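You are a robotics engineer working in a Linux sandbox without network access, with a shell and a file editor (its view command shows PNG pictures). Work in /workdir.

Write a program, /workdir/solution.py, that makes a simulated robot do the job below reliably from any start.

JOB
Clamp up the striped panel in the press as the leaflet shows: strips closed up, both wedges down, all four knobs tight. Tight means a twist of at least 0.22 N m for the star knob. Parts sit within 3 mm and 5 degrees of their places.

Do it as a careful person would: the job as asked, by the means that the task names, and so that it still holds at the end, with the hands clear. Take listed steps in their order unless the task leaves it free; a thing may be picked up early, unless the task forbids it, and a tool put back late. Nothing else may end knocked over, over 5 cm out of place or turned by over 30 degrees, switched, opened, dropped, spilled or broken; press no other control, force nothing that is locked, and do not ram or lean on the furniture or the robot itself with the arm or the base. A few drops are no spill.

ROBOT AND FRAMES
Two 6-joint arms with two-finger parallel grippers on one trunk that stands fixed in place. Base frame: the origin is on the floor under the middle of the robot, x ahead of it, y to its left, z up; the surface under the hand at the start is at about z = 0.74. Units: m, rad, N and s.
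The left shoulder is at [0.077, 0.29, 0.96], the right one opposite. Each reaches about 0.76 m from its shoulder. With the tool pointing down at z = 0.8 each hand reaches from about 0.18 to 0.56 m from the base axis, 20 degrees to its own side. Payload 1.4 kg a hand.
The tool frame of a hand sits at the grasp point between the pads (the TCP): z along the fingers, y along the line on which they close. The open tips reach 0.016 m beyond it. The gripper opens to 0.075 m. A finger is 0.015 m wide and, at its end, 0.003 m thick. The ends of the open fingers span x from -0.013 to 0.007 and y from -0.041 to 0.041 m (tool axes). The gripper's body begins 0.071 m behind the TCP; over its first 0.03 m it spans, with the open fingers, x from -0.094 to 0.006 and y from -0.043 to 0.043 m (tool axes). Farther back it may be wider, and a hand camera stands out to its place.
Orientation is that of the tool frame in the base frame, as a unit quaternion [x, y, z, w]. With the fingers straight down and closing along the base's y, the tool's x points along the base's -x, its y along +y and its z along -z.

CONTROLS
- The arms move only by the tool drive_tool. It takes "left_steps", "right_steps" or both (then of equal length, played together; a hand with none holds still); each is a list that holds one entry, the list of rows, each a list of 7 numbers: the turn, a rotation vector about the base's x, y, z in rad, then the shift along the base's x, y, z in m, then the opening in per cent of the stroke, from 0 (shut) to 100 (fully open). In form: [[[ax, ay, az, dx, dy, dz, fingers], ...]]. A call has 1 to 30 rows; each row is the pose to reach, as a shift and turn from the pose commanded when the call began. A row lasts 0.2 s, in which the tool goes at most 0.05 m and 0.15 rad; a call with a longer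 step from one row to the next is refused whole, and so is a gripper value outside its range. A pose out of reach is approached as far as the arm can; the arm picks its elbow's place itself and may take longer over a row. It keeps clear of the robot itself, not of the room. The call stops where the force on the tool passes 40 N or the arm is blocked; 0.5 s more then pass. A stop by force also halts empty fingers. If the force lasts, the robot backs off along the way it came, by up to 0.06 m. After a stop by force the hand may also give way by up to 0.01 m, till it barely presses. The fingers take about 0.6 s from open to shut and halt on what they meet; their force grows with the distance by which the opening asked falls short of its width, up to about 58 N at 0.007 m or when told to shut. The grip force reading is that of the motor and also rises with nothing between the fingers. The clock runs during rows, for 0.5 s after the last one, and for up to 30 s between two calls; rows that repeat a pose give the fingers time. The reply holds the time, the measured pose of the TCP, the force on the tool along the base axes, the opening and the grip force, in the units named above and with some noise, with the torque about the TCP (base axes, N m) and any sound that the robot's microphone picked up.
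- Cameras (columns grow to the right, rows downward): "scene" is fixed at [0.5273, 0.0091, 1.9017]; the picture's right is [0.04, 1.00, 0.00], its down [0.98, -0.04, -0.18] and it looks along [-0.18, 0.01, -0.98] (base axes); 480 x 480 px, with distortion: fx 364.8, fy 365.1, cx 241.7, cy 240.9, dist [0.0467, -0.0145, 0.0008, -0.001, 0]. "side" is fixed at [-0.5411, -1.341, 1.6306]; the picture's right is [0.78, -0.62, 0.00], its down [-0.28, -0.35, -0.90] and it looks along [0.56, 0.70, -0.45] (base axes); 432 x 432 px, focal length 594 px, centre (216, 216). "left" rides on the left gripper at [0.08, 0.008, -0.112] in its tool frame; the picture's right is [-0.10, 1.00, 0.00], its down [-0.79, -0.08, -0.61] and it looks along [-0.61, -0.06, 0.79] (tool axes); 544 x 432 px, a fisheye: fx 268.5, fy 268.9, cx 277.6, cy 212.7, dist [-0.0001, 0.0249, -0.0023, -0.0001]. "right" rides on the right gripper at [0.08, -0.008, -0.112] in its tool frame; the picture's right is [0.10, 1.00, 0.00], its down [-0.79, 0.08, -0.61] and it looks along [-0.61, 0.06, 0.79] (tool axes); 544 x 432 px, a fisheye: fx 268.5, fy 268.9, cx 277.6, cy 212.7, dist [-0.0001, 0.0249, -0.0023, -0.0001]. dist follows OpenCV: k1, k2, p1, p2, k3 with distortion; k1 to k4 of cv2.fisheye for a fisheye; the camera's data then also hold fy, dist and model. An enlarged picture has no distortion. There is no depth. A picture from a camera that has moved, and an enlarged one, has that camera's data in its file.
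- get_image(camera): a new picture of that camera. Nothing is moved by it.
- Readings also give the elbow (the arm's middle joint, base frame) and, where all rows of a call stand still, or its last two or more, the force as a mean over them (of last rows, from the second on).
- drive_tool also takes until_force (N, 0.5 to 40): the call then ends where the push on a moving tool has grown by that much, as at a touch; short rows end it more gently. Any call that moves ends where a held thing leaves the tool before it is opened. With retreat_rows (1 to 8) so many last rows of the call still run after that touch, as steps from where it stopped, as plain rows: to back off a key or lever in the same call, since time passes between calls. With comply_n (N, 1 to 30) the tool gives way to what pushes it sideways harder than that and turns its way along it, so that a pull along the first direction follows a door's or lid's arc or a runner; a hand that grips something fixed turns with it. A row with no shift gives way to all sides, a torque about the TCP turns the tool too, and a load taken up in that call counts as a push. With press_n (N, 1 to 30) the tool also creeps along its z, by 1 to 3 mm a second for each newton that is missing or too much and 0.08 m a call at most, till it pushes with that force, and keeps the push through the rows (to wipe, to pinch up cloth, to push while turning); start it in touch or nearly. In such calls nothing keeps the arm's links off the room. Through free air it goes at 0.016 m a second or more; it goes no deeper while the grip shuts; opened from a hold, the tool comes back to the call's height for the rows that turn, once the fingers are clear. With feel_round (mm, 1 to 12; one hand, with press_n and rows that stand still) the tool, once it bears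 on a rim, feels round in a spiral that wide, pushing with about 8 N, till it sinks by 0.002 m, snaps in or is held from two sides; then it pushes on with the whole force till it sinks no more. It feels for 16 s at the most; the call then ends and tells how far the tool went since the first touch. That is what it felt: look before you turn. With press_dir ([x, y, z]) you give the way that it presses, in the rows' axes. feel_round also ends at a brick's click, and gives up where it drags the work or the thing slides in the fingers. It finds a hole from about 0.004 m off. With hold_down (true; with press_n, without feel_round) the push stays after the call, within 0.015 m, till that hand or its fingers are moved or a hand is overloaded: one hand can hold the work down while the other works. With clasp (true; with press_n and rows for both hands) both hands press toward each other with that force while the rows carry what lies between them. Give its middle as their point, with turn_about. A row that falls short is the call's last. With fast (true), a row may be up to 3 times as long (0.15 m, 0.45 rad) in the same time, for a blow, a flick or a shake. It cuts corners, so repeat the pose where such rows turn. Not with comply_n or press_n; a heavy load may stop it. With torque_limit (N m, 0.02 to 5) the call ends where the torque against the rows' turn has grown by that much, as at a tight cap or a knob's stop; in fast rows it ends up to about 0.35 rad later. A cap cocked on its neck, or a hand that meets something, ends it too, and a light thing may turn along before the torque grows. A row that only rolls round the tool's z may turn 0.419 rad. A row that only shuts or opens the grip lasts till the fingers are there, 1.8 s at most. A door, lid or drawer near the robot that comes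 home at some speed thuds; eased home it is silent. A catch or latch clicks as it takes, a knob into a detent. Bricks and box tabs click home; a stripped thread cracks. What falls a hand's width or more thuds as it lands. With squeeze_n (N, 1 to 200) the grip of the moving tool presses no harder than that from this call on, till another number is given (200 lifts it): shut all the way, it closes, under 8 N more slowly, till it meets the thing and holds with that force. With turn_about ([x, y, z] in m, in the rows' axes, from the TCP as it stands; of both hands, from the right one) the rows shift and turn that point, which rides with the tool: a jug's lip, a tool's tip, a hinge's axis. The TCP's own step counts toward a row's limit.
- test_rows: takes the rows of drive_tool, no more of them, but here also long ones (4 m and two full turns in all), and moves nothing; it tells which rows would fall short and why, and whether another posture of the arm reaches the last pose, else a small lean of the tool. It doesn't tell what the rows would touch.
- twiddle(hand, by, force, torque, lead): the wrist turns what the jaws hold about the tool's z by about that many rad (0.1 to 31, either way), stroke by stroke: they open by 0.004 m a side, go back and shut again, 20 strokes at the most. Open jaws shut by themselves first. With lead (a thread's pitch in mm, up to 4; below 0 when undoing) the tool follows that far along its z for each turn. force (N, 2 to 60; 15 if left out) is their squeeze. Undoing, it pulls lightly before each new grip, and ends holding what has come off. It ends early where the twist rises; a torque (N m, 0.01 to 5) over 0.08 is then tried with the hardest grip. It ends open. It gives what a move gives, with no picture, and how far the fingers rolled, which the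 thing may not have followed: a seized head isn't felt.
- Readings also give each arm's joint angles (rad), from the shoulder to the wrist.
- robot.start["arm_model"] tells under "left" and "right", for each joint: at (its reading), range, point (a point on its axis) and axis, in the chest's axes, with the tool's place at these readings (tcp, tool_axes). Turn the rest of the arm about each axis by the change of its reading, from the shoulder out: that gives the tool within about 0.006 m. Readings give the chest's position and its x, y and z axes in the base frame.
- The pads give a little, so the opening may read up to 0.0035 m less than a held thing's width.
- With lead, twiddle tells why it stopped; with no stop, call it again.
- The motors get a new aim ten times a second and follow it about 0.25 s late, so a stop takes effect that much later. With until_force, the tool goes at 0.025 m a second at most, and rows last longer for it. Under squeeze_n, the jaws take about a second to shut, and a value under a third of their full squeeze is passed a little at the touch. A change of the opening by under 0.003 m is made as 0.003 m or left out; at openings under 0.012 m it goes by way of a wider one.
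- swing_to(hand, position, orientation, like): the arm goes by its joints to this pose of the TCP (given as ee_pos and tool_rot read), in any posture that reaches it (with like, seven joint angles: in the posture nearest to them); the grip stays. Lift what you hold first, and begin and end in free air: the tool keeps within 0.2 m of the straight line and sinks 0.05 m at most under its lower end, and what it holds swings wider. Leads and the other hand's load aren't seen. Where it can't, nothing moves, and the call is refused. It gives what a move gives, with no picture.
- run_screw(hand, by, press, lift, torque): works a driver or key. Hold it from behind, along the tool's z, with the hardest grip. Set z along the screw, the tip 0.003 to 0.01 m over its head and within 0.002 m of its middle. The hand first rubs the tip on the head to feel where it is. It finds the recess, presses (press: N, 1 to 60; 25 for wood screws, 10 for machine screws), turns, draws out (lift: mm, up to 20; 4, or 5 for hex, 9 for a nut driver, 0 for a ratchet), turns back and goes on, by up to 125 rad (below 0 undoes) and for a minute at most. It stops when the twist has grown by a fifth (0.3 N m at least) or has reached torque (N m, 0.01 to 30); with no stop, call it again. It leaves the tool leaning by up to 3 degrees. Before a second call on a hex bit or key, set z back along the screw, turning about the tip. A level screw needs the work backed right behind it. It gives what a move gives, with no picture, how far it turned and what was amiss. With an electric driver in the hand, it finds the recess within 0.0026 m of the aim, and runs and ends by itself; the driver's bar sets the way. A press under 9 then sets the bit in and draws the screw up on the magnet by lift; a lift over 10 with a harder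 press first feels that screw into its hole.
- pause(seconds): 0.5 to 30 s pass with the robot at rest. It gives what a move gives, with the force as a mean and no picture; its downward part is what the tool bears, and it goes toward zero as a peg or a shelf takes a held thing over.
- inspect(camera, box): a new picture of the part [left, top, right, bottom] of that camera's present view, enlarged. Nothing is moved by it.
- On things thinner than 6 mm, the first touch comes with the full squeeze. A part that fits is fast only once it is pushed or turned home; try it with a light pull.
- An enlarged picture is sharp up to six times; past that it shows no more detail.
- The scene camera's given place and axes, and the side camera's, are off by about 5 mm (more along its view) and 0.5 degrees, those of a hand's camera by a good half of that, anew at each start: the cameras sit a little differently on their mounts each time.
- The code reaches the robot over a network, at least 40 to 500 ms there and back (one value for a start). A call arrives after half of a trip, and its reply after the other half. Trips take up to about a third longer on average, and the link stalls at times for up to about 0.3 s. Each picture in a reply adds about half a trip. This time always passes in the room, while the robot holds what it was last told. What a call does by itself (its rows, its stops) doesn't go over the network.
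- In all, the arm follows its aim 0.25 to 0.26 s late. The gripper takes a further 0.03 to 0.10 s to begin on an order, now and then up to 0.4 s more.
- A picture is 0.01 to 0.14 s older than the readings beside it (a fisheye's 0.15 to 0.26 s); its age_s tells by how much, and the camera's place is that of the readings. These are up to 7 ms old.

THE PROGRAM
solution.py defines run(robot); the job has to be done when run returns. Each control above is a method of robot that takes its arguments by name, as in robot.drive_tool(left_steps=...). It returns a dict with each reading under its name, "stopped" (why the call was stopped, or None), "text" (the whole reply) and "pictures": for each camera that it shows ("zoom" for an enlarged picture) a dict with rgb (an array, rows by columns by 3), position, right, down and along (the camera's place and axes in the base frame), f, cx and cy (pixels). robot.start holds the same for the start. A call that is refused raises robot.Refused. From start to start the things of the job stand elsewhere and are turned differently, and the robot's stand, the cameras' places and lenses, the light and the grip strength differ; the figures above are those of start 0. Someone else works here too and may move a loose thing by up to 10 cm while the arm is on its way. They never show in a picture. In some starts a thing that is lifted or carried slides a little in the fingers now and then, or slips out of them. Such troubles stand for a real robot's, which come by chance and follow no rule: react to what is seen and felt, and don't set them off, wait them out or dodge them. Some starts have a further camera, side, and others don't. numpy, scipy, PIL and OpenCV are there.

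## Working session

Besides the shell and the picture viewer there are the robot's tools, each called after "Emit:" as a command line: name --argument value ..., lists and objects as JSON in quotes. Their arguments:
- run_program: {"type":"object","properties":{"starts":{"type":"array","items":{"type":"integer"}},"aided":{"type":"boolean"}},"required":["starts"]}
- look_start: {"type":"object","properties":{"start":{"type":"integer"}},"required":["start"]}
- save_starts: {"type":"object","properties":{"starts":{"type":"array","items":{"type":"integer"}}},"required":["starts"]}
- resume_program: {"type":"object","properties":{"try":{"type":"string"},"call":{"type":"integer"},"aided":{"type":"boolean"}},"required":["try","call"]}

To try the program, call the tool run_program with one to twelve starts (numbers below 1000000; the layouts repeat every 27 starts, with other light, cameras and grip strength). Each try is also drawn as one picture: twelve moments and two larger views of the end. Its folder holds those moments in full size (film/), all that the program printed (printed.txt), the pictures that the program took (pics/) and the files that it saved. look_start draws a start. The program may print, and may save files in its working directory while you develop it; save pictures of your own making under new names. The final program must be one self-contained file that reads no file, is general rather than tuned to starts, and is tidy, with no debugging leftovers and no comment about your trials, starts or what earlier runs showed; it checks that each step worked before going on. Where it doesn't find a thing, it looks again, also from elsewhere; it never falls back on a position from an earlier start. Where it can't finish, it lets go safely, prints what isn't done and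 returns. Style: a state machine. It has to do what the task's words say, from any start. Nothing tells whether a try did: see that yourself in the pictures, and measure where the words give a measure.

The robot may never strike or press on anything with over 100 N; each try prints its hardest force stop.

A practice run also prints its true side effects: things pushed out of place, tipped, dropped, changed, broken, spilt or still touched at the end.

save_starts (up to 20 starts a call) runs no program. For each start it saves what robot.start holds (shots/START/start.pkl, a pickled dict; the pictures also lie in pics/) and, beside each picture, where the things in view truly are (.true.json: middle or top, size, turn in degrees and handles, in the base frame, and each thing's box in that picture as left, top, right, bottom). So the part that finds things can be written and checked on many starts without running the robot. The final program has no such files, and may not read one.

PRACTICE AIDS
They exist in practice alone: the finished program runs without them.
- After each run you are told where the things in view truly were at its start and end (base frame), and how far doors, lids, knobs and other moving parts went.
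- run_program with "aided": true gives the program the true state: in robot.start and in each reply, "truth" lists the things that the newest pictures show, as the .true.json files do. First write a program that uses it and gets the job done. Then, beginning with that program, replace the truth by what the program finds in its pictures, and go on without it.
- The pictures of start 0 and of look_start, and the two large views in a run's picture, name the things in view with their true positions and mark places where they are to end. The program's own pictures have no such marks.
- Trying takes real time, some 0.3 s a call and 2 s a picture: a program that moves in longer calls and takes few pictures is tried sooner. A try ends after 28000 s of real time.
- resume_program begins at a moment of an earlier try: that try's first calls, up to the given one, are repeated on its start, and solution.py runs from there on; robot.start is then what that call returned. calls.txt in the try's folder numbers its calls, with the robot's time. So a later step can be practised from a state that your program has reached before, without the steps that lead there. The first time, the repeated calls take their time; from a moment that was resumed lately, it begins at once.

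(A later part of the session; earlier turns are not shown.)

Emit:
run_program --starts '[444,445,446,447,448,449,450,451,452,453,454,455]'

```text
start 444: the program ran to its end; ended at 2788 s after 1264 calls; force stops 0; side effects: none; picture: runs/067_start444/film.png
truly, at the start (base frame, m): wide ash strip middle [0.475, 0.346, 0.749], turned 0.0 degrees; narrow walnut strip middle [0.341, 0.519, 0.749], turned -116.0 degrees; narrow ash strip middle [0.489, -0.16, 0.749], turned 0.0 degrees; wide walnut strip middle [0.412, -0.229, 0.749], turned 1.0 degrees; narrow ash strip middle [0.482, 0.285, 0.749], turned 0.0 degrees; narrow walnut strip middle [0.489, 0.228, 0.749], turned 0.0 degrees; wide ash strip middle [0.475, 0.469, 0.749], turned -180.0 degrees; press wedge middle [0.357, -0.035, 0.763], turned -57.0 degrees; oak clamping bar middle [0.485, -0.286, 0.75], turned -90.0 degrees; press wedge middle [0.644, -0.245, 0.763], turned -90.0 degrees; oak clamping bar middle [0.554, -0.415, 0.75], turned 107.0 degrees; star knob middle [0.345, -0.104, 0.751], turned 79.0 degrees; star knob middle [0.714, -0.33, 0.751], turned 9.0 degrees; star knob middle [0.694, -0.217, 0.751], turned 4.0 degrees; star knob middle [0.317, -0.459, 0.751], turned -113.0 degrees; model divider middle [0.395, -0.573, 0.8], turned -90.0 degrees
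truly, at the end (base frame, m): wide ash strip middle [0.605, 0.03, 0.781], turned -90.0 degrees; narrow walnut strip middle [0.477, 0.03, 0.781], turned 90.0 degrees; narrow ash strip middle [0.5, 0.029, 0.781], turned 90.0 degrees; wide walnut strip middle [0.527, 0.03, 0.781], turned 90.0 degrees; narrow ash strip middle [0.554, 0.029, 0.781], turned -90.0 degrees; narrow walnut strip middle [0.577, 0.03, 0.781], turned -90.0 degrees; wide ash strip middle [0.449, 0.029, 0.781], turned 90.0 degrees; press wedge middle [0.417, -0.07, 0.784], turned -90.0 degrees; oak clamping bar middle [0.515, 0.086, 0.8], turned -90.0 degrees; press wedge middle [0.417, 0.13, 0.785], turned -90.0 degrees; oak clamping bar middle [0.516, -0.025, 0.8], turned 90.0 degrees; star knob middle [0.636, 0.085, 0.821], turned -6.0 degrees; star knob middle [0.394, 0.085, 0.821], turned -3.0 degrees; star knob middle [0.636, -0.025, 0.821], turned -76.0 degrees; star knob middle [0.394, -0.025, 0.821], turned -84.0 degrees; model divider middle [0.395, -0.573, 0.8], turned -90.0 degrees
recovering: a narrow walnut has been moved
recovering: the left arm stopped: stopped in row 4 (left hand): the held thing left the tool; the commanded pose is now the measured one
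done: strips closed up, wedges down, knobs tight at 0.46, 0.62, 0.53, 0.63 N m

start 445: the program ran to its end; ended at 2649 s after 1186 calls; force stops 0; side effects: none; picture: runs/067_start445/film.png
truly, at the start (base frame, m): wide ash strip middle [0.41, 0.301, 0.749], turned 2.0 degrees; narrow walnut strip middle [0.33, 0.38, 0.749], turned -178.0 degrees; narrow ash strip middle [0.38, -0.198, 0.749], turned -1.0 degrees; wide walnut strip middle [0.36, -0.268, 0.749], turned -6.0 degrees; narrow ash strip middle [0.467, 0.234, 0.749], turned 2.0 degrees; narrow walnut strip middle [0.453, 0.182, 0.749], turned 2.0 degrees; wide ash strip middle [0.377, 0.433, 0.749], turned 179.0 degrees; press wedge middle [0.58, -0.119, 0.763], turned -168.0 degrees; oak clamping bar middle [0.371, -0.334, 0.75], turned -89.0 degrees; press wedge middle [0.573, -0.217, 0.763], turned 90.0 degrees; oak clamping bar middle [0.424, -0.426, 0.75], turned -91.0 degrees; star knob middle [0.516, -0.486, 0.751], turned 46.0 degrees; star knob middle [0.713, -0.306, 0.751], turned -115.0 degrees; star knob middle [0.332, -0.477, 0.751], turned 79.0 degrees; star knob middle [0.45, -0.499, 0.751], turned 60.0 degrees; model divider middle [0.295, -0.623, 0.8], turned -90.0 degrees
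truly, at the end (base frame, m): wide ash strip middle [0.505, -0.02, 0.781], turned -90.0 degrees; narrow walnut strip middle [0.377, -0.02, 0.781], turned 90.0 degrees; narrow ash strip middle [0.4, -0.02, 0.781], turned 90.0 degrees; wide walnut strip middle [0.427, -0.02, 0.781], turned 90.0 degrees; narrow ash strip middle [0.454, -0.02, 0.781], turned -90.0 degrees; narrow walnut strip middle [0.477, -0.019, 0.781], turned -90.0 degrees; wide ash strip middle [0.349, -0.021, 0.781], turned 90.0 degrees; press wedge middle [0.317, 0.08, 0.786], turned -90.0 degrees; oak clamping bar middle [0.415, 0.035, 0.8], turned -90.0 degrees; press wedge middle [0.317, -0.118, 0.784], turned -90.0 degrees; oak clamping bar middle [0.416, -0.075, 0.8], turned -90.0 degrees; star knob middle [0.294, -0.075, 0.821], turned 103.0 degrees; star knob middle [0.294, 0.035, 0.821], turned -2.0 degrees; star knob middle [0.536, -0.075, 0.821], turned 15.0 degrees; star knob middle [0.536, 0.035, 0.821], turned 86.0 degrees; model divider middle [0.295, -0.623, 0.8], turned -90.0 degrees
recovering: the left arm stopped: stopped in row 3 (left hand): the held thing left the tool; the commanded pose is now the measured one
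recovering: the right arm stopped: stopped in row 1 (left hand): the held thing left the tool; the commanded pose is now the measured one
recovering: a knob has been moved
done: strips closed up, wedges down, knobs tight at 0.75, 0.54, 0.65, 0.57 N m

start 446: the program ran to its end; ended at 2989 s after 1641 calls; force stops 0; side effects: none; picture: runs/067_start446/film.png
truly, at the start (base frame, m): wide ash strip middle [0.478, 0.408, 0.749], turned 5.0 degrees; narrow walnut strip middle [0.541, 0.559, 0.749], turned 165.0 degrees; narrow ash strip middle [0.49, -0.111, 0.749], turned -3.0 degrees; wide walnut strip middle [0.525, -0.171, 0.749], turned -1.0 degrees; narrow ash strip middle [0.536, 0.341, 0.749], turned -2.0 degrees; narrow walnut strip middle [0.507, 0.27, 0.749], turned 9.0 degrees; wide ash strip middle [0.489, 0.517, 0.749], turned 174.0 degrees; press wedge middle [0.723, 0.005, 0.763], turned 40.0 degrees; oak clamping bar middle [0.513, -0.247, 0.75], turned -89.0 degrees; press wedge middle [0.456, -0.343, 0.763], turned -49.0 degrees; oak clamping bar middle [0.535, -0.294, 0.75], turned -90.0 degrees; star knob middle [0.377, -0.344, 0.751], turned -177.0 degrees; star knob middle [0.362, -0.174, 0.751], turned 63.0 degrees; star knob middle [0.777, -0.218, 0.751], turned 130.0 degrees; star knob middle [0.411, -0.399, 0.751], turned -89.0 degrees; model divider middle [0.445, -0.523, 0.8], turned -90.0 degrees
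truly, at the end (base frame, m): wide ash strip middle [0.655, 0.08, 0.781], turned -90.0 degrees; narrow walnut strip middle [0.527, 0.08, 0.781], turned 90.0 degrees; narrow ash strip middle [0.55, 0.08, 0.781], turned -90.0 degrees; wide walnut strip middle [0.577, 0.08, 0.781], turned 90.0 degrees; narrow ash strip middle [0.604, 0.08, 0.781], turned -90.0 degrees; narrow walnut strip middle [0.627, 0.08, 0.781], turned -90.0 degrees; wide ash strip middle [0.499, 0.08, 0.781], turned 90.0 degrees; press wedge middle [0.467, 0.18, 0.785], turned -90.0 degrees; oak clamping bar middle [0.565, 0.026, 0.8], turned -90.0 degrees; press wedge middle [0.467, -0.019, 0.785], turned -90.0 degrees; oak clamping bar middle [0.564, 0.135, 0.8], turned -90.0 degrees; star knob middle [0.686, 0.025, 0.821], turned 153.0 degrees; star knob middle [0.444, 0.025, 0.821], turned -68.0 degrees; star knob middle [0.444, 0.135, 0.821], turned 69.0 degrees; star knob middle [0.686, 0.135, 0.821], turned -117.0 degrees; model divider middle [0.445, -0.523, 0.8], turned -90.0 degrees
recovering: a narrow walnut has been moved
recovering: a strip does not close up
recovering: a narrow walnut has been moved
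done: strips closed up, wedges down, knobs tight at 0.43, 0.59, 0.57, 0.58 N m

start 447: the program ran to its end; ended at 2041 s after 1138 calls; force stops 0; side effects: none; picture: runs/067_start447/film.png
truly, at the start (base frame, m): wide ash strip middle [0.485, 0.4, 0.749], turned -4.0 degrees; narrow walnut strip middle [0.359, 0.479, 0.749], turned -2.0 degrees; narrow ash strip middle [0.417, -0.1, 0.749], turned 0.0 degrees; wide walnut strip middle [0.478, -0.183, 0.749], turned 6.0 degrees; narrow ash strip middle [0.415, 0.336, 0.749], turned -1.0 degrees; narrow walnut strip middle [0.411, 0.266, 0.749], turned 10.0 degrees; wide ash strip middle [0.416, 0.534, 0.749], turned -177.0 degrees; press wedge middle [0.648, -0.067, 0.763], turned -162.0 degrees; oak clamping bar middle [0.598, -0.278, 0.75], turned -89.0 degrees; press wedge middle [0.592, -0.082, 0.763], turned -75.0 degrees; oak clamping bar middle [0.37, -0.437, 0.75], turned -76.0 degrees; star knob middle [0.313, -0.274, 0.751], turned -91.0 degrees; star knob middle [0.292, -0.175, 0.751], turned -89.0 degrees; star knob middle [0.677, -0.137, 0.751], turned 100.0 degrees; star knob middle [0.607, -0.367, 0.751], turned 140.0 degrees; model divider middle [0.345, -0.523, 0.8], turned -90.0 degrees
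truly, at the end (base frame, m): wide ash strip middle [0.554, 0.08, 0.781], turned -90.0 degrees; narrow walnut strip middle [0.427, 0.08, 0.781], turned -90.0 degrees; narrow ash strip middle [0.449, 0.081, 0.781], turned -90.0 degrees; wide walnut strip middle [0.476, 0.08, 0.781], turned 90.0 degrees; narrow ash strip middle [0.503, 0.08, 0.781], turned -90.0 degrees; narrow walnut strip middle [0.526, 0.08, 0.781], turned -90.0 degrees; wide ash strip middle [0.399, 0.079, 0.781], turned 90.0 degrees; press wedge middle [0.367, 0.18, 0.786], turned -90.0 degrees; oak clamping bar middle [0.465, 0.025, 0.8], turned -90.0 degrees; press wedge middle [0.367, -0.018, 0.786], turned -90.0 degrees; oak clamping bar middle [0.465, 0.134, 0.8], turned -90.0 degrees; star knob middle [0.586, 0.135, 0.821], turned -105.0 degrees; star knob middle [0.586, 0.025, 0.821], turned -118.0 degrees; star knob middle [0.344, 0.135, 0.821], turned 155.0 degrees; star knob middle [0.344, 0.025, 0.821], turned 158.0 degrees; model divider middle [0.345, -0.523, 0.8], turned -90.0 degrees
done: strips closed up, wedges down, knobs tight at 0.38, 0.73, 0.98, 0.83 N m

start 448: the program ran to its end; ended at 1380 s after 659 calls; force stops 0; side effects: none; picture: runs/067_start448/film.png
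truly, at the start (base frame, m): wide ash strip middle [0.534, 0.246, 0.749], turned 1.0 degrees; narrow walnut strip middle [0.635, 0.323, 0.749], turned 177.0 degrees; narrow ash strip middle [0.561, -0.282, 0.749], turned -3.0 degrees; wide walnut strip middle [0.507, -0.338, 0.749], turned 1.0 degrees; narrow ash strip middle [0.508, 0.189, 0.749], turned -3.0 degrees; narrow walnut strip middle [0.623, 0.115, 0.749], turned -175.0 degrees; wide ash strip middle [0.48, 0.398, 0.749], turned 180.0 degrees; press wedge middle [0.75, -0.149, 0.763], turned 171.0 degrees; oak clamping bar middle [0.578, -0.397, 0.75], turned -91.0 degrees; press wedge middle [0.395, -0.141, 0.763], turned 83.0 degrees; oak clamping bar middle [0.551, -0.461, 0.75], turned -93.0 degrees; star knob middle [0.705, -0.594, 0.751], turned 164.0 degrees; star knob middle [0.36, -0.244, 0.751], turned 104.0 degrees; star knob middle [0.45, -0.591, 0.751], turned 45.0 degrees; star knob middle [0.619, -0.553, 0.751], turned -5.0 degrees; model divider middle [0.445, -0.673, 0.8], turned -90.0 degrees
truly, at the end (base frame, m): wide ash strip middle [0.653, -0.07, 0.781], turned -90.0 degrees; narrow walnut strip middle [0.625, -0.069, 0.781], turned 90.0 degrees; narrow ash strip middle [0.602, -0.07, 0.781], turned 90.0 degrees; wide walnut strip middle [0.575, -0.071, 0.781], turned 90.0 degrees; narrow ash strip middle [0.548, -0.07, 0.781], turned -90.0 degrees; narrow walnut strip middle [0.525, -0.07, 0.781], turned 90.0 degrees; wide ash strip middle [0.497, -0.07, 0.781], turned 90.0 degrees; press wedge middle [0.749, -0.139, 0.75], turned -146.0 degrees; oak clamping bar middle [0.578, -0.397, 0.75], turned -91.0 degrees; press wedge middle [0.465, -0.17, 0.799], turned -90.0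 degrees; oak clamping bar middle [0.551, -0.461, 0.75], turned -93.0 degrees; star knob middle [0.705, -0.594, 0.751], turned 164.0 degrees; star knob middle [0.36, -0.244, 0.751], turned 104.0 degrees; star knob middle [0.45, -0.591, 0.751], turned 45.0 degrees; star knob middle [0.619, -0.553, 0.751], turned -5.0 degrees
recovering: the left arm stopped: stopped in row 3 (left hand): the held thing left the tool; the commanded pose is now the measured one
recovering: no clear way for the right arm
recovering: a wedge has been moved
recovering: the fingers missed the wedge
recovering: the fingers missed the wedge
recovering: no way to bring a wedge to its place
recovering: no way to bring a wedge to its place
recovering: no way to bring a wedge to its place
recovering: no way to bring a wedge to its place
recovering: no way to bring a wedge to its place
not done: setting the wedges, pushing the wedges down, laying the bars, putting on the knobs, tightening the knobs, the last check (no way to bring a wedge to its place)

start 449: the program ran to its end; ended at 2360 s after 1181 calls; force stops 0; side effects: none; picture: runs/067_start449/film.png
truly, at the start (base frame, m): wide ash strip middle [0.428, 0.243, 0.749], turned -3.0 degrees; narrow walnut strip middle [0.476, 0.328, 0.749], turned 8.0 degrees; narrow ash strip middle [0.45, -0.242, 0.749], turned -1.0 degrees; wide walnut strip middle [0.482, -0.326, 0.749], turned 5.0 degrees; narrow ash strip middle [0.44, 0.179, 0.749], turned -5.0 degrees; narrow walnut strip middle [0.507, 0.12, 0.749], turned 177.0 degrees; wide ash strip middle [0.429, 0.391, 0.749], turned -177.0 degrees; press wedge middle [0.622, -0.4, 0.763], turned 81.0 degrees; oak clamping bar middle [0.445, -0.401,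 0.75], turned -89.0 degrees; press wedge middle [0.285, -0.22, 0.763], turned 20.0 degrees; oak clamping bar middle [0.435, -0.444, 0.75], turned -90.0 degrees; star knob middle [0.397, -0.54, 0.751], turned -78.0 degrees; star knob middle [0.719, -0.425, 0.751], turned 82.0 degrees; star knob middle [0.559, -0.499, 0.751], turned -95.0 degrees; star knob middle [0.257, -0.484, 0.751], turned 92.0 degrees; model divider middle [0.345, -0.673, 0.8], turned -90.0 degrees
truly, at the end (base frame, m): wide ash strip middle [0.555, -0.07, 0.781], turned -90.0 degrees; narrow walnut strip middle [0.427, -0.069, 0.781], turned -90.0 degrees; narrow ash strip middle [0.504, -0.069, 0.781], turned 90.0 degrees; wide walnut strip middle [0.477, -0.07, 0.781], turned 90.0 degrees; narrow ash strip middle [0.45, -0.069, 0.781], turned -90.0 degrees; narrow walnut strip middle [0.527, -0.07, 0.781], turned 90.0 degrees; wide ash strip middle [0.399, -0.07, 0.781], turned 90.0 degrees; press wedge middle [0.367, 0.031, 0.784], turned -90.0 degrees; oak clamping bar middle [0.466, -0.014, 0.8], turned -90.0 degrees; press wedge middle [0.367, -0.169, 0.786], turned -90.0 degrees; oak clamping bar middle [0.465, -0.125, 0.8], turned -90.0 degrees; star knob middle [0.586, -0.015, 0.821], turned -47.0 degrees; star knob middle [0.344, -0.015, 0.821], turned 86.0 degrees; star knob middle [0.586, -0.125, 0.821], turned -169.0 degrees; star knob middle [0.344, -0.125, 0.821], turned 176.0 degrees; model divider middle [0.345, -0.673, 0.8], turned -90.0 degrees
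recovering: a strip does not close up
done: strips closed up, wedges down, knobs tight at 0.50, 0.45, 0.90, 0.63 N m

start 450: the program ran to its end; ended at 2914 s after 1010 calls; force stops 1, the hardest at 40 N; side effects: none; picture: runs/067_start450/film.png
truly, at the start (base frame, m): wide ash strip middle [0.425, 0.396, 0.749], turned 0.0 degrees; narrow walnut strip middle [0.533, 0.476, 0.749], turned -161.0 degrees; narrow ash strip middle [0.431, -0.095, 0.749], turned -3.0 degrees; wide walnut strip middle [0.419, -0.163, 0.749], turned 3.0 degrees; narrow ash strip middle [0.466, 0.331, 0.749], turned 8.0 degrees; narrow walnut strip middle [0.438, 0.266, 0.749], turned -2.0 degrees; wide ash strip middle [0.422, 0.5, 0.749], turned -168.0 degrees; press wedge middle [0.624, 0.105, 0.763], turned -133.0 degrees; oak clamping bar middle [0.253, -0.091, 0.75], turned 1.0 degrees; press wedge middle [0.738, -0.155, 0.763], turned 47.0 degrees; oak clamping bar middle [0.545, -0.409, 0.75], turned -96.0 degrees; star knob middle [0.335, -0.443, 0.751], turned 43.0 degrees; star knob middle [0.414, -0.331, 0.751], turned 69.0 degrees; star knob middle [0.644, -0.093, 0.751], turned 82.0 degrees; star knob middle [0.626, -0.154, 0.751], turned -6.0 degrees; model divider middle [0.345, -0.523, 0.8], turned -90.0 degrees
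truly, at the end (base frame, m): wide ash strip middle [0.552, 0.08, 0.781], turned -90.0 degrees; narrow walnut strip middle [0.424, 0.08, 0.781], turned 90.0 degrees; narrow ash strip middle [0.447, 0.08, 0.781], turned -90.0 degrees; wide walnut strip middle [0.474, 0.08, 0.781], turned 90.0 degrees; narrow ash strip middle [0.501, 0.08, 0.781], turned -90.0 degrees; narrow walnut strip middle [0.524, 0.081, 0.781], turned -90.0 degrees; wide ash strip middle [0.396, 0.079, 0.781], turned 90.0 degrees; press wedge middle [0.365, -0.019, 0.798], turned -90.0 degrees; oak clamping bar middle [0.253, -0.091, 0.75], turned 1.0 degrees; press wedge middle [0.725, -0.145, 0.75], turned 55.0 degrees; oak clamping bar middle [0.545, -0.409, 0.75], turned -96.0 degrees; star knob middle [0.335, -0.443, 0.751], turned 43.0 degrees; star knob middle [0.414, -0.331, 0.751], turned 69.0 degrees; star knob middle [0.644, -0.093, 0.751], turned 82.0 degrees; star knob middle [0.626, -0.154, 0.751], turned -6.0 degrees; model divider middle [0.345, -0.523, 0.8], turned -90.0 degrees
recovering: the left arm stopped: stopped in row 4 (left hand): the held thing left the tool; the commanded pose is now the measured one
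recovering: the right arm stopped: stopped in row 4 (right hand): the held thing left the tool; the commanded pose is now the measured one
recovering: the fingers missed the wedge
recovering: no way to bring a wedge to its place
recovering: no way to bring a wedge to its place
recovering: the right arm stopped: stopped in row 5 (right hand): the force on the tool passed its limit at 40 N (the readings are from after the stop); the commanded pose is now the measured one
recovering: a wedge has been moved
recovering: the fingers missed the wedge
recovering: the fingers missed the wedge
recovering: a wedge is not to be found
recovering: a wedge is not to be found
recovering: a wedge is not to be found
not done: finding the next part, setting the wedges, pushing the wedges down, laying the bars, putting on the knobs, tightening the knobs, the last check (a wedge is not to be found)

start 451: the program ran to its end; ended at 2656 s after 1197 calls; force stops 0; side effects: none; picture: runs/067_start451/film.png
truly, at the start (base frame, m): wide ash strip middle [0.448, 0.239, 0.749], turned 3.0 degrees; narrow walnut strip middle [0.633, 0.31, 0.749], turned 2.0 degrees; narrow ash strip middle [0.471, -0.25, 0.749], turned 3.0 degrees; wide walnut strip middle [0.494, -0.316, 0.749], turned -1.0 degrees; narrow ash strip middle [0.482, 0.185, 0.749], turned 0.0 degrees; narrow walnut strip middle [0.516, 0.12, 0.749], turned -2.0 degrees; wide ash strip middle [0.42, 0.389, 0.749], turned -174.0 degrees; press wedge middle [0.587, -0.563, 0.763], turned 39.0 degrees; oak clamping bar middle [0.455, -0.388, 0.75], turned -84.0 degrees; press wedge middle [0.63, -0.26, 0.763], turned 14.0 degrees; oak clamping bar middle [0.501, -0.452, 0.75], turned -88.0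 degrees; star knob middle [0.429, -0.572, 0.751], turned 99.0 degrees; star knob middle [0.352, -0.583, 0.751], turned 164.0 degrees; star knob middle [0.502, -0.549, 0.751], turned 69.0 degrees; star knob middle [0.757, -0.318, 0.751], turned 64.0 degrees; model divider middle [0.395, -0.673, 0.8], turned -90.0 degrees
truly, at the end (base frame, m): wide ash strip middle [0.605, -0.07, 0.781], turned -90.0 degrees; narrow walnut strip middle [0.477, -0.07, 0.781], turned -90.0 degrees; narrow ash strip middle [0.554, -0.07, 0.781], turned 90.0 degrees; wide walnut strip middle [0.527, -0.07, 0.781], turned 90.0 degrees; narrow ash strip middle [0.5, -0.07, 0.781], turned -90.0 degrees; narrow walnut strip middle [0.577, -0.07, 0.781], turned -90.0 degrees; wide ash strip middle [0.449, -0.071, 0.781], turned 90.0 degrees; press wedge middle [0.417, -0.17, 0.784], turned -90.0 degrees; oak clamping bar middle [0.515, -0.125, 0.8], turned -90.0 degrees; press wedge middle [0.418, 0.031, 0.782], turned -90.0 degrees; oak clamping bar middle [0.514, -0.015, 0.8], turned -90.0 degrees; star knob middle [0.636, -0.125, 0.821], turned -2.0 degrees; star knob middle [0.636, -0.015, 0.821], turned -168.0 degrees; star knob middle [0.394, -0.125, 0.821], turned 87.0 degrees; star knob middle [0.394, -0.015, 0.821], turned -49.0 degrees; model divider middle [0.395, -0.673, 0.8], turned -90.0 degrees
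done: strips closed up, wedges down, knobs tight at 0.58, 0.52, 0.69, 0.59 N m

start 452: the program ran to its end; ended at 2365 s after 1222 calls; force stops 0; side effects: none; picture: runs/067_start452/film.png
truly, at the start (base frame, m): wide ash strip middle [0.454, 0.29, 0.749], turned -3.0 degrees; narrow walnut strip middle [0.403, 0.368, 0.749], turned -9.0 degrees; narrow ash strip middle [0.476, -0.201, 0.749], turned -1.0 degrees; wide walnut strip middle [0.458, -0.277, 0.749], turned -4.0 degrees; narrow ash strip middle [0.505, 0.229, 0.749], turned 1.0 degrees; narrow walnut strip middle [0.437, 0.165, 0.749], turned -4.0 degrees; wide ash strip middle [0.425, 0.421, 0.749], turned 179.0 degrees; press wedge middle [0.341, -0.152, 0.763], turned -168.0 degrees; oak clamping bar middle [0.53, -0.342, 0.75], turned -88.0 degrees; press wedge middle [0.691, -0.182, 0.763], turned -49.0 degrees; oak clamping bar middle [0.493, -0.401, 0.75], turned -92.0 degrees; star knob middle [0.636, -0.498, 0.751], turned -113.0 degrees; star knob middle [0.304, -0.338, 0.751], turned 177.0 degrees; star knob middle [0.385, -0.529, 0.751], turned -146.0 degrees; star knob middle [0.569, -0.509, 0.751], turned 47.0 degrees; model divider middle [0.395, -0.623, 0.8], turned -90.0 degrees
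truly, at the end (base frame, m): wide ash strip middle [0.605, -0.019, 0.781], turned -90.0 degrees; narrow walnut strip middle [0.477, -0.02, 0.781], turned -90.0 degrees; narrow ash strip middle [0.554, -0.019, 0.781], turned 90.0 degrees; wide walnut strip middle [0.527, -0.02, 0.781], turned 90.0 degrees; narrow ash strip middle [0.5, -0.021, 0.781], turned -90.0 degrees; narrow walnut strip middle [0.577, -0.019, 0.781], turned -90.0 degrees; wide ash strip middle [0.449, -0.02, 0.781], turned 90.0 degrees; press wedge middle [0.417, -0.12, 0.785], turned -90.0 degrees; oak clamping bar middle [0.514, 0.035, 0.8], turned -90.0 degrees; press wedge middle [0.417, 0.081, 0.785], turned -90.0 degrees; oak clamping bar middle [0.516, -0.075, 0.8], turned -90.0 degrees; star knob middle [0.636, -0.075, 0.821], turned -179.0 degrees; star knob middle [0.636, 0.035, 0.821], turned 131.0 degrees; star knob middle [0.394, -0.075, 0.821], turned -156.0 degrees; star knob middle [0.394, 0.035, 0.821], turned 23.0 degrees; model divider middle [0.395, -0.623, 0.8], turned -90.0 degrees
done: strips closed up, wedges down, knobs tight at 0.57, 0.72, 0.62, 0.65 N m

start 453: the program ran to its end; ended at 2406 s after 1209 calls; force stops 0; side effects: none; picture: runs/067_start453/film.png
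truly, at the start (base frame, m): wide ash strip middle [0.409, 0.36, 0.749], turned 4.0 degrees; narrow walnut strip middle [0.394, 0.502, 0.749], turned -179.0 degrees; narrow ash strip middle [0.394, -0.166, 0.749], turned 1.0 degrees; wide walnut strip middle [0.44, -0.483, 0.749], turned -9.0 degrees; narrow ash strip middle [0.384, 0.297, 0.749], turned -2.0 degrees; narrow walnut strip middle [0.36, 0.23, 0.749], turned -6.0 degrees; wide ash strip middle [0.44, 0.444, 0.749], turned -178.0 degrees; press wedge middle [0.661, -0.312, 0.763], turned -98.0 degrees; oak clamping bar middle [0.39, -0.283, 0.75], turned -90.0 degrees; press wedge middle [0.609, -0.104, 0.763], turned 67.0 degrees; oak clamping bar middle [0.429, -0.329, 0.75], turned 90.0 degrees; star knob middle [0.251, -0.374, 0.751], turned -174.0 degrees; star knob middle [0.236, 0.037, 0.751], turned 164.0 degrees; star knob middle [0.531, -0.226, 0.751], turned 149.0 degrees; star knob middle [0.249, -0.499, 0.751], turned -109.0 degrees; model divider middle [0.295, -0.573, 0.8], turned -90.0 degrees
truly, at the end (base frame, m): wide ash strip middle [0.505, 0.03, 0.781], turned -90.0 degrees; narrow walnut strip middle [0.377, 0.03, 0.781], turned 90.0 degrees; narrow ash strip middle [0.4, 0.03, 0.781], turned 90.0 degrees; wide walnut strip middle [0.427, 0.03, 0.781], turned 90.0 degrees; narrow ash strip middle [0.454, 0.03, 0.781], turned -90.0 degrees; narrow walnut strip middle [0.477, 0.03, 0.781], turned -90.0 degrees; wide ash strip middle [0.349, 0.029, 0.781], turned 90.0 degrees; press wedge middle [0.317, -0.071, 0.784], turned -90.0 degrees; oak clamping bar middle [0.416, -0.024, 0.8], turned -90.0 degrees; press wedge middle [0.317, 0.131, 0.785], turned -90.0 degrees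; oak clamping bar middle [0.415, 0.086, 0.8], turned 90.0 degrees; star knob middle [0.294, -0.025, 0.821], turned -161.0 degrees; star knob middle [0.294, 0.085, 0.821], turned -82.0 degrees; star knob middle [0.536, -0.025, 0.821], turned 91.0 degrees; star knob middle [0.536, 0.085, 0.821], turned -23.0 degrees; model divider middle [0.295, -0.573, 0.8], turned -90.0 degrees
recovering: the fingers missed the wedge
recovering: the fingers missed the knob
done: strips closed up, wedges down, knobs tight at 0.62, 0.46, 0.72, 0.43 N m

start 454: the program ran to its end; ended at 2026 s after 1166 calls; force stops 0; side effects: none; picture: runs/067_start454/film.png
truly, at the start (base frame, m): wide ash strip middle [0.396, 0.347, 0.749], turned 0.0 degrees; narrow walnut strip middle [0.444, 0.43, 0.749], turned -173.0 degrees; narrow ash strip middle [0.43, -0.162, 0.749], turned 7.0 degrees; wide walnut strip middle [0.436, -0.229, 0.749], turned -2.0 degrees; narrow ash strip middle [0.454, 0.292, 0.749], turned 1.0 degrees; narrow walnut strip middle [0.458, 0.222, 0.749], turned -5.0 degrees; wide ash strip middle [0.418, 0.482, 0.749], turned -174.0 degrees; press wedge middle [0.631, -0.181, 0.763], turned -93.0 degrees; oak clamping bar middle [0.415, -0.288, 0.75], turned -92.0 degrees; press wedge middle [0.645, -0.098, 0.763], turned 169.0 degrees; oak clamping bar middle [0.456, -0.37, 0.75], turned -97.0 degrees; star knob middle [0.276, -0.451, 0.751], turned 158.0 degrees; star knob middle [0.536, -0.44, 0.751], turned 94.0 degrees; star knob middle [0.668, -0.32, 0.751], turned -139.0 degrees; star knob middle [0.409, -0.508, 0.751], turned 91.0 degrees; model divider middle [0.345, -0.573, 0.8], turned -90.0 degrees
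truly, at the end (base frame, m): wide ash strip middle [0.555, 0.03, 0.781], turned -90.0 degrees; narrow walnut strip middle [0.427, 0.03, 0.781], turned 90.0 degrees; narrow ash strip middle [0.45, 0.03, 0.781], turned 90.0 degrees; wide walnut strip middle [0.477, 0.029, 0.781], turned 90.0 degrees; narrow ash strip middle [0.504, 0.03, 0.781], turned -90.0 degrees; narrow walnut strip middle [0.527, 0.03, 0.781], turned -90.0 degrees; wide ash strip middle [0.399, 0.03, 0.781], turned 90.0 degrees; press wedge middle [0.367, -0.068, 0.785], turned -90.0 degrees; oak clamping bar middle [0.465, 0.086, 0.8], turned -90.0 degrees; press wedge middle [0.367, 0.13, 0.784], turned -90.0 degrees; oak clamping bar middle [0.465, -0.025, 0.8], turned -90.0 degrees; star knob middle [0.344, -0.025, 0.821], turned -163.0 degrees; star knob middle [0.344, 0.085, 0.821], turned 58.0 degrees; star knob middle [0.586, 0.085, 0.821], turned 164.0 degrees; star knob middle [0.586, -0.025, 0.821], turned 85.0 degrees; model divider middle [0.345, -0.573, 0.8], turned -90.0 degrees
done: strips closed up, wedges down, knobs tight at 0.49, 0.47, 0.46, 0.68 N m

start 455: the program ran to its end; ended at 2128 s after 1152 calls; force stops 0; side effects: none; picture: runs/067_start455/film.png
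truly, at the start (base frame, m): wide ash strip middle [0.352, 0.34, 0.749], turned 1.0 degrees; narrow walnut strip middle [0.476, 0.423, 0.749], turned -159.0 degrees; narrow ash strip middle [0.391, -0.153, 0.749], turned 2.0 degrees; wide walnut strip middle [0.363, -0.219, 0.749], turned -1.0 degrees; narrow ash strip middle [0.383, 0.279, 0.749], turned 3.0 degrees; narrow walnut strip middle [0.358, 0.215, 0.749], turned -173.0 degrees; wide ash strip middle [0.342, 0.476, 0.749], turned -179.0 degrees; press wedge middle [0.662, -0.272, 0.763], turned 173.0 degrees; oak clamping bar middle [0.343, -0.268, 0.75], turned -89.0 degrees; press wedge middle [0.404, -0.454, 0.763], turned 38.0 degrees; oak clamping bar middle [0.382, -0.345, 0.75], turned -82.0 degrees; star knob middle [0.471, -0.492, 0.751], turned 62.0 degrees; star knob middle [0.253, -0.475, 0.751], turned 160.0 degrees; star knob middle [0.616, -0.205, 0.751], turned -75.0 degrees; star knob middle [0.576, -0.272, 0.751], turned 107.0 degrees; leaflet middle [0.677, 0.118, 0.873], turned -89.0 degrees
truly, at the end (base frame, m): wide ash strip middle [0.504, 0.03, 0.781], turned -90.0 degrees; narrow walnut strip middle [0.476, 0.03, 0.781], turned 90.0 degrees; narrow ash strip middle [0.454, 0.03, 0.781], turned 90.0 degrees; wide walnut strip middle [0.427, 0.031, 0.781], turned 90.0 degrees; narrow ash strip middle [0.4, 0.03, 0.781], turned -90.0 degrees; narrow walnut strip middle [0.377, 0.03, 0.781], turned 90.0 degrees; wide ash strip middle [0.349, 0.029, 0.781], turned 90.0 degrees; press wedge middle [0.317, 0.131, 0.786], turned -90.0 degrees; oak clamping bar middle [0.416, 0.086, 0.8], turned -90.0 degrees; press wedge middle [0.317, -0.069, 0.785], turned -90.0 degrees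; oak clamping bar middle [0.415, -0.024, 0.8], turned -90.0 degrees; star knob middle [0.294, 0.085, 0.821], turned 55.0 degrees; star knob middle [0.536, 0.085, 0.821], turned -103.0 degrees; star knob middle [0.536, -0.025, 0.821], turned -125.0 degrees; star knob middle [0.294, -0.025, 0.821], turned 134.0 degrees; model divider middle [0.295, -0.573, 0.8], turned -90.0 degrees
recovering: the narrow walnut is not seen in the fingers
done: strips closed up, wedges down, knobs tight at 0.56, 0.67, 0.84, 0.53 N m
```

```bash
cd /workdir; cat runs/067_start448/printed.txt; echo ------; cat runs/067_start450/printed.txt; wc -l src/*.py; cat tmp/halt.txt; cat tmp/resume.txt 2>/dev/null
```

```text
recovering: the left arm stopped: stopped in row 3 (left hand): the held thing left the tool; the commanded pose is now the measured one
recovering: no clear way for the right arm
recovering: a wedge has been moved
recovering: the fingers missed the wedge
recovering: the fingers missed the wedge
recovering: no way to bring a wedge to its place
recovering: no way to bring a wedge to its place
recovering: no way to bring a wedge to its place
recovering: no way to bring a wedge to its place
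recovering: no way to bring a wedge to its place
not done: setting the wedges, pushing the wedges down, laying the bars, putting on the knobs, tightening the knobs, the last check (no way to bring a wedge to its place)
------
recovering: the left arm stopped: stopped in row 4 (left hand): the held thing left the tool; the commanded pose is now the measured one
recovering: the right arm stopped: stopped in row 4 (right hand): the held thing left the tool; the commanded pose is now the measured one
recovering: the fingers missed the wedge
recovering: no way to bring a wedge to its place
recovering: no way to bring a wedge to its place
recovering: the right arm stopped: stopped in row 5 (right hand): the force on the tool passed its limit at 40 N (the readings are from after the stop); the commanded pose is now the measured one
recovering: a wedge has been moved
recovering: the fingers missed the wedge
recovering: the fingers missed the wedge
recovering: a wedge is not to be found
recovering: a wedge is not to be found
recovering: a wedge is not to be found
not done: finding the next part, setting the wedges, pushing the wedges down, laying the bars, putting on the knobs, tightening the knobs, the last check (a wedge is not to be found)
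   338 src/a_base.py
    68 src/b_kin.py
   194 src/c_fit.py
   258 src/d_hand.py
     8 src/e_dev.py
   301 src/e_survey.py
   629 src/f_cell.py
   380 src/h_job.py
   166 src/k_run.py
  2342 total
```

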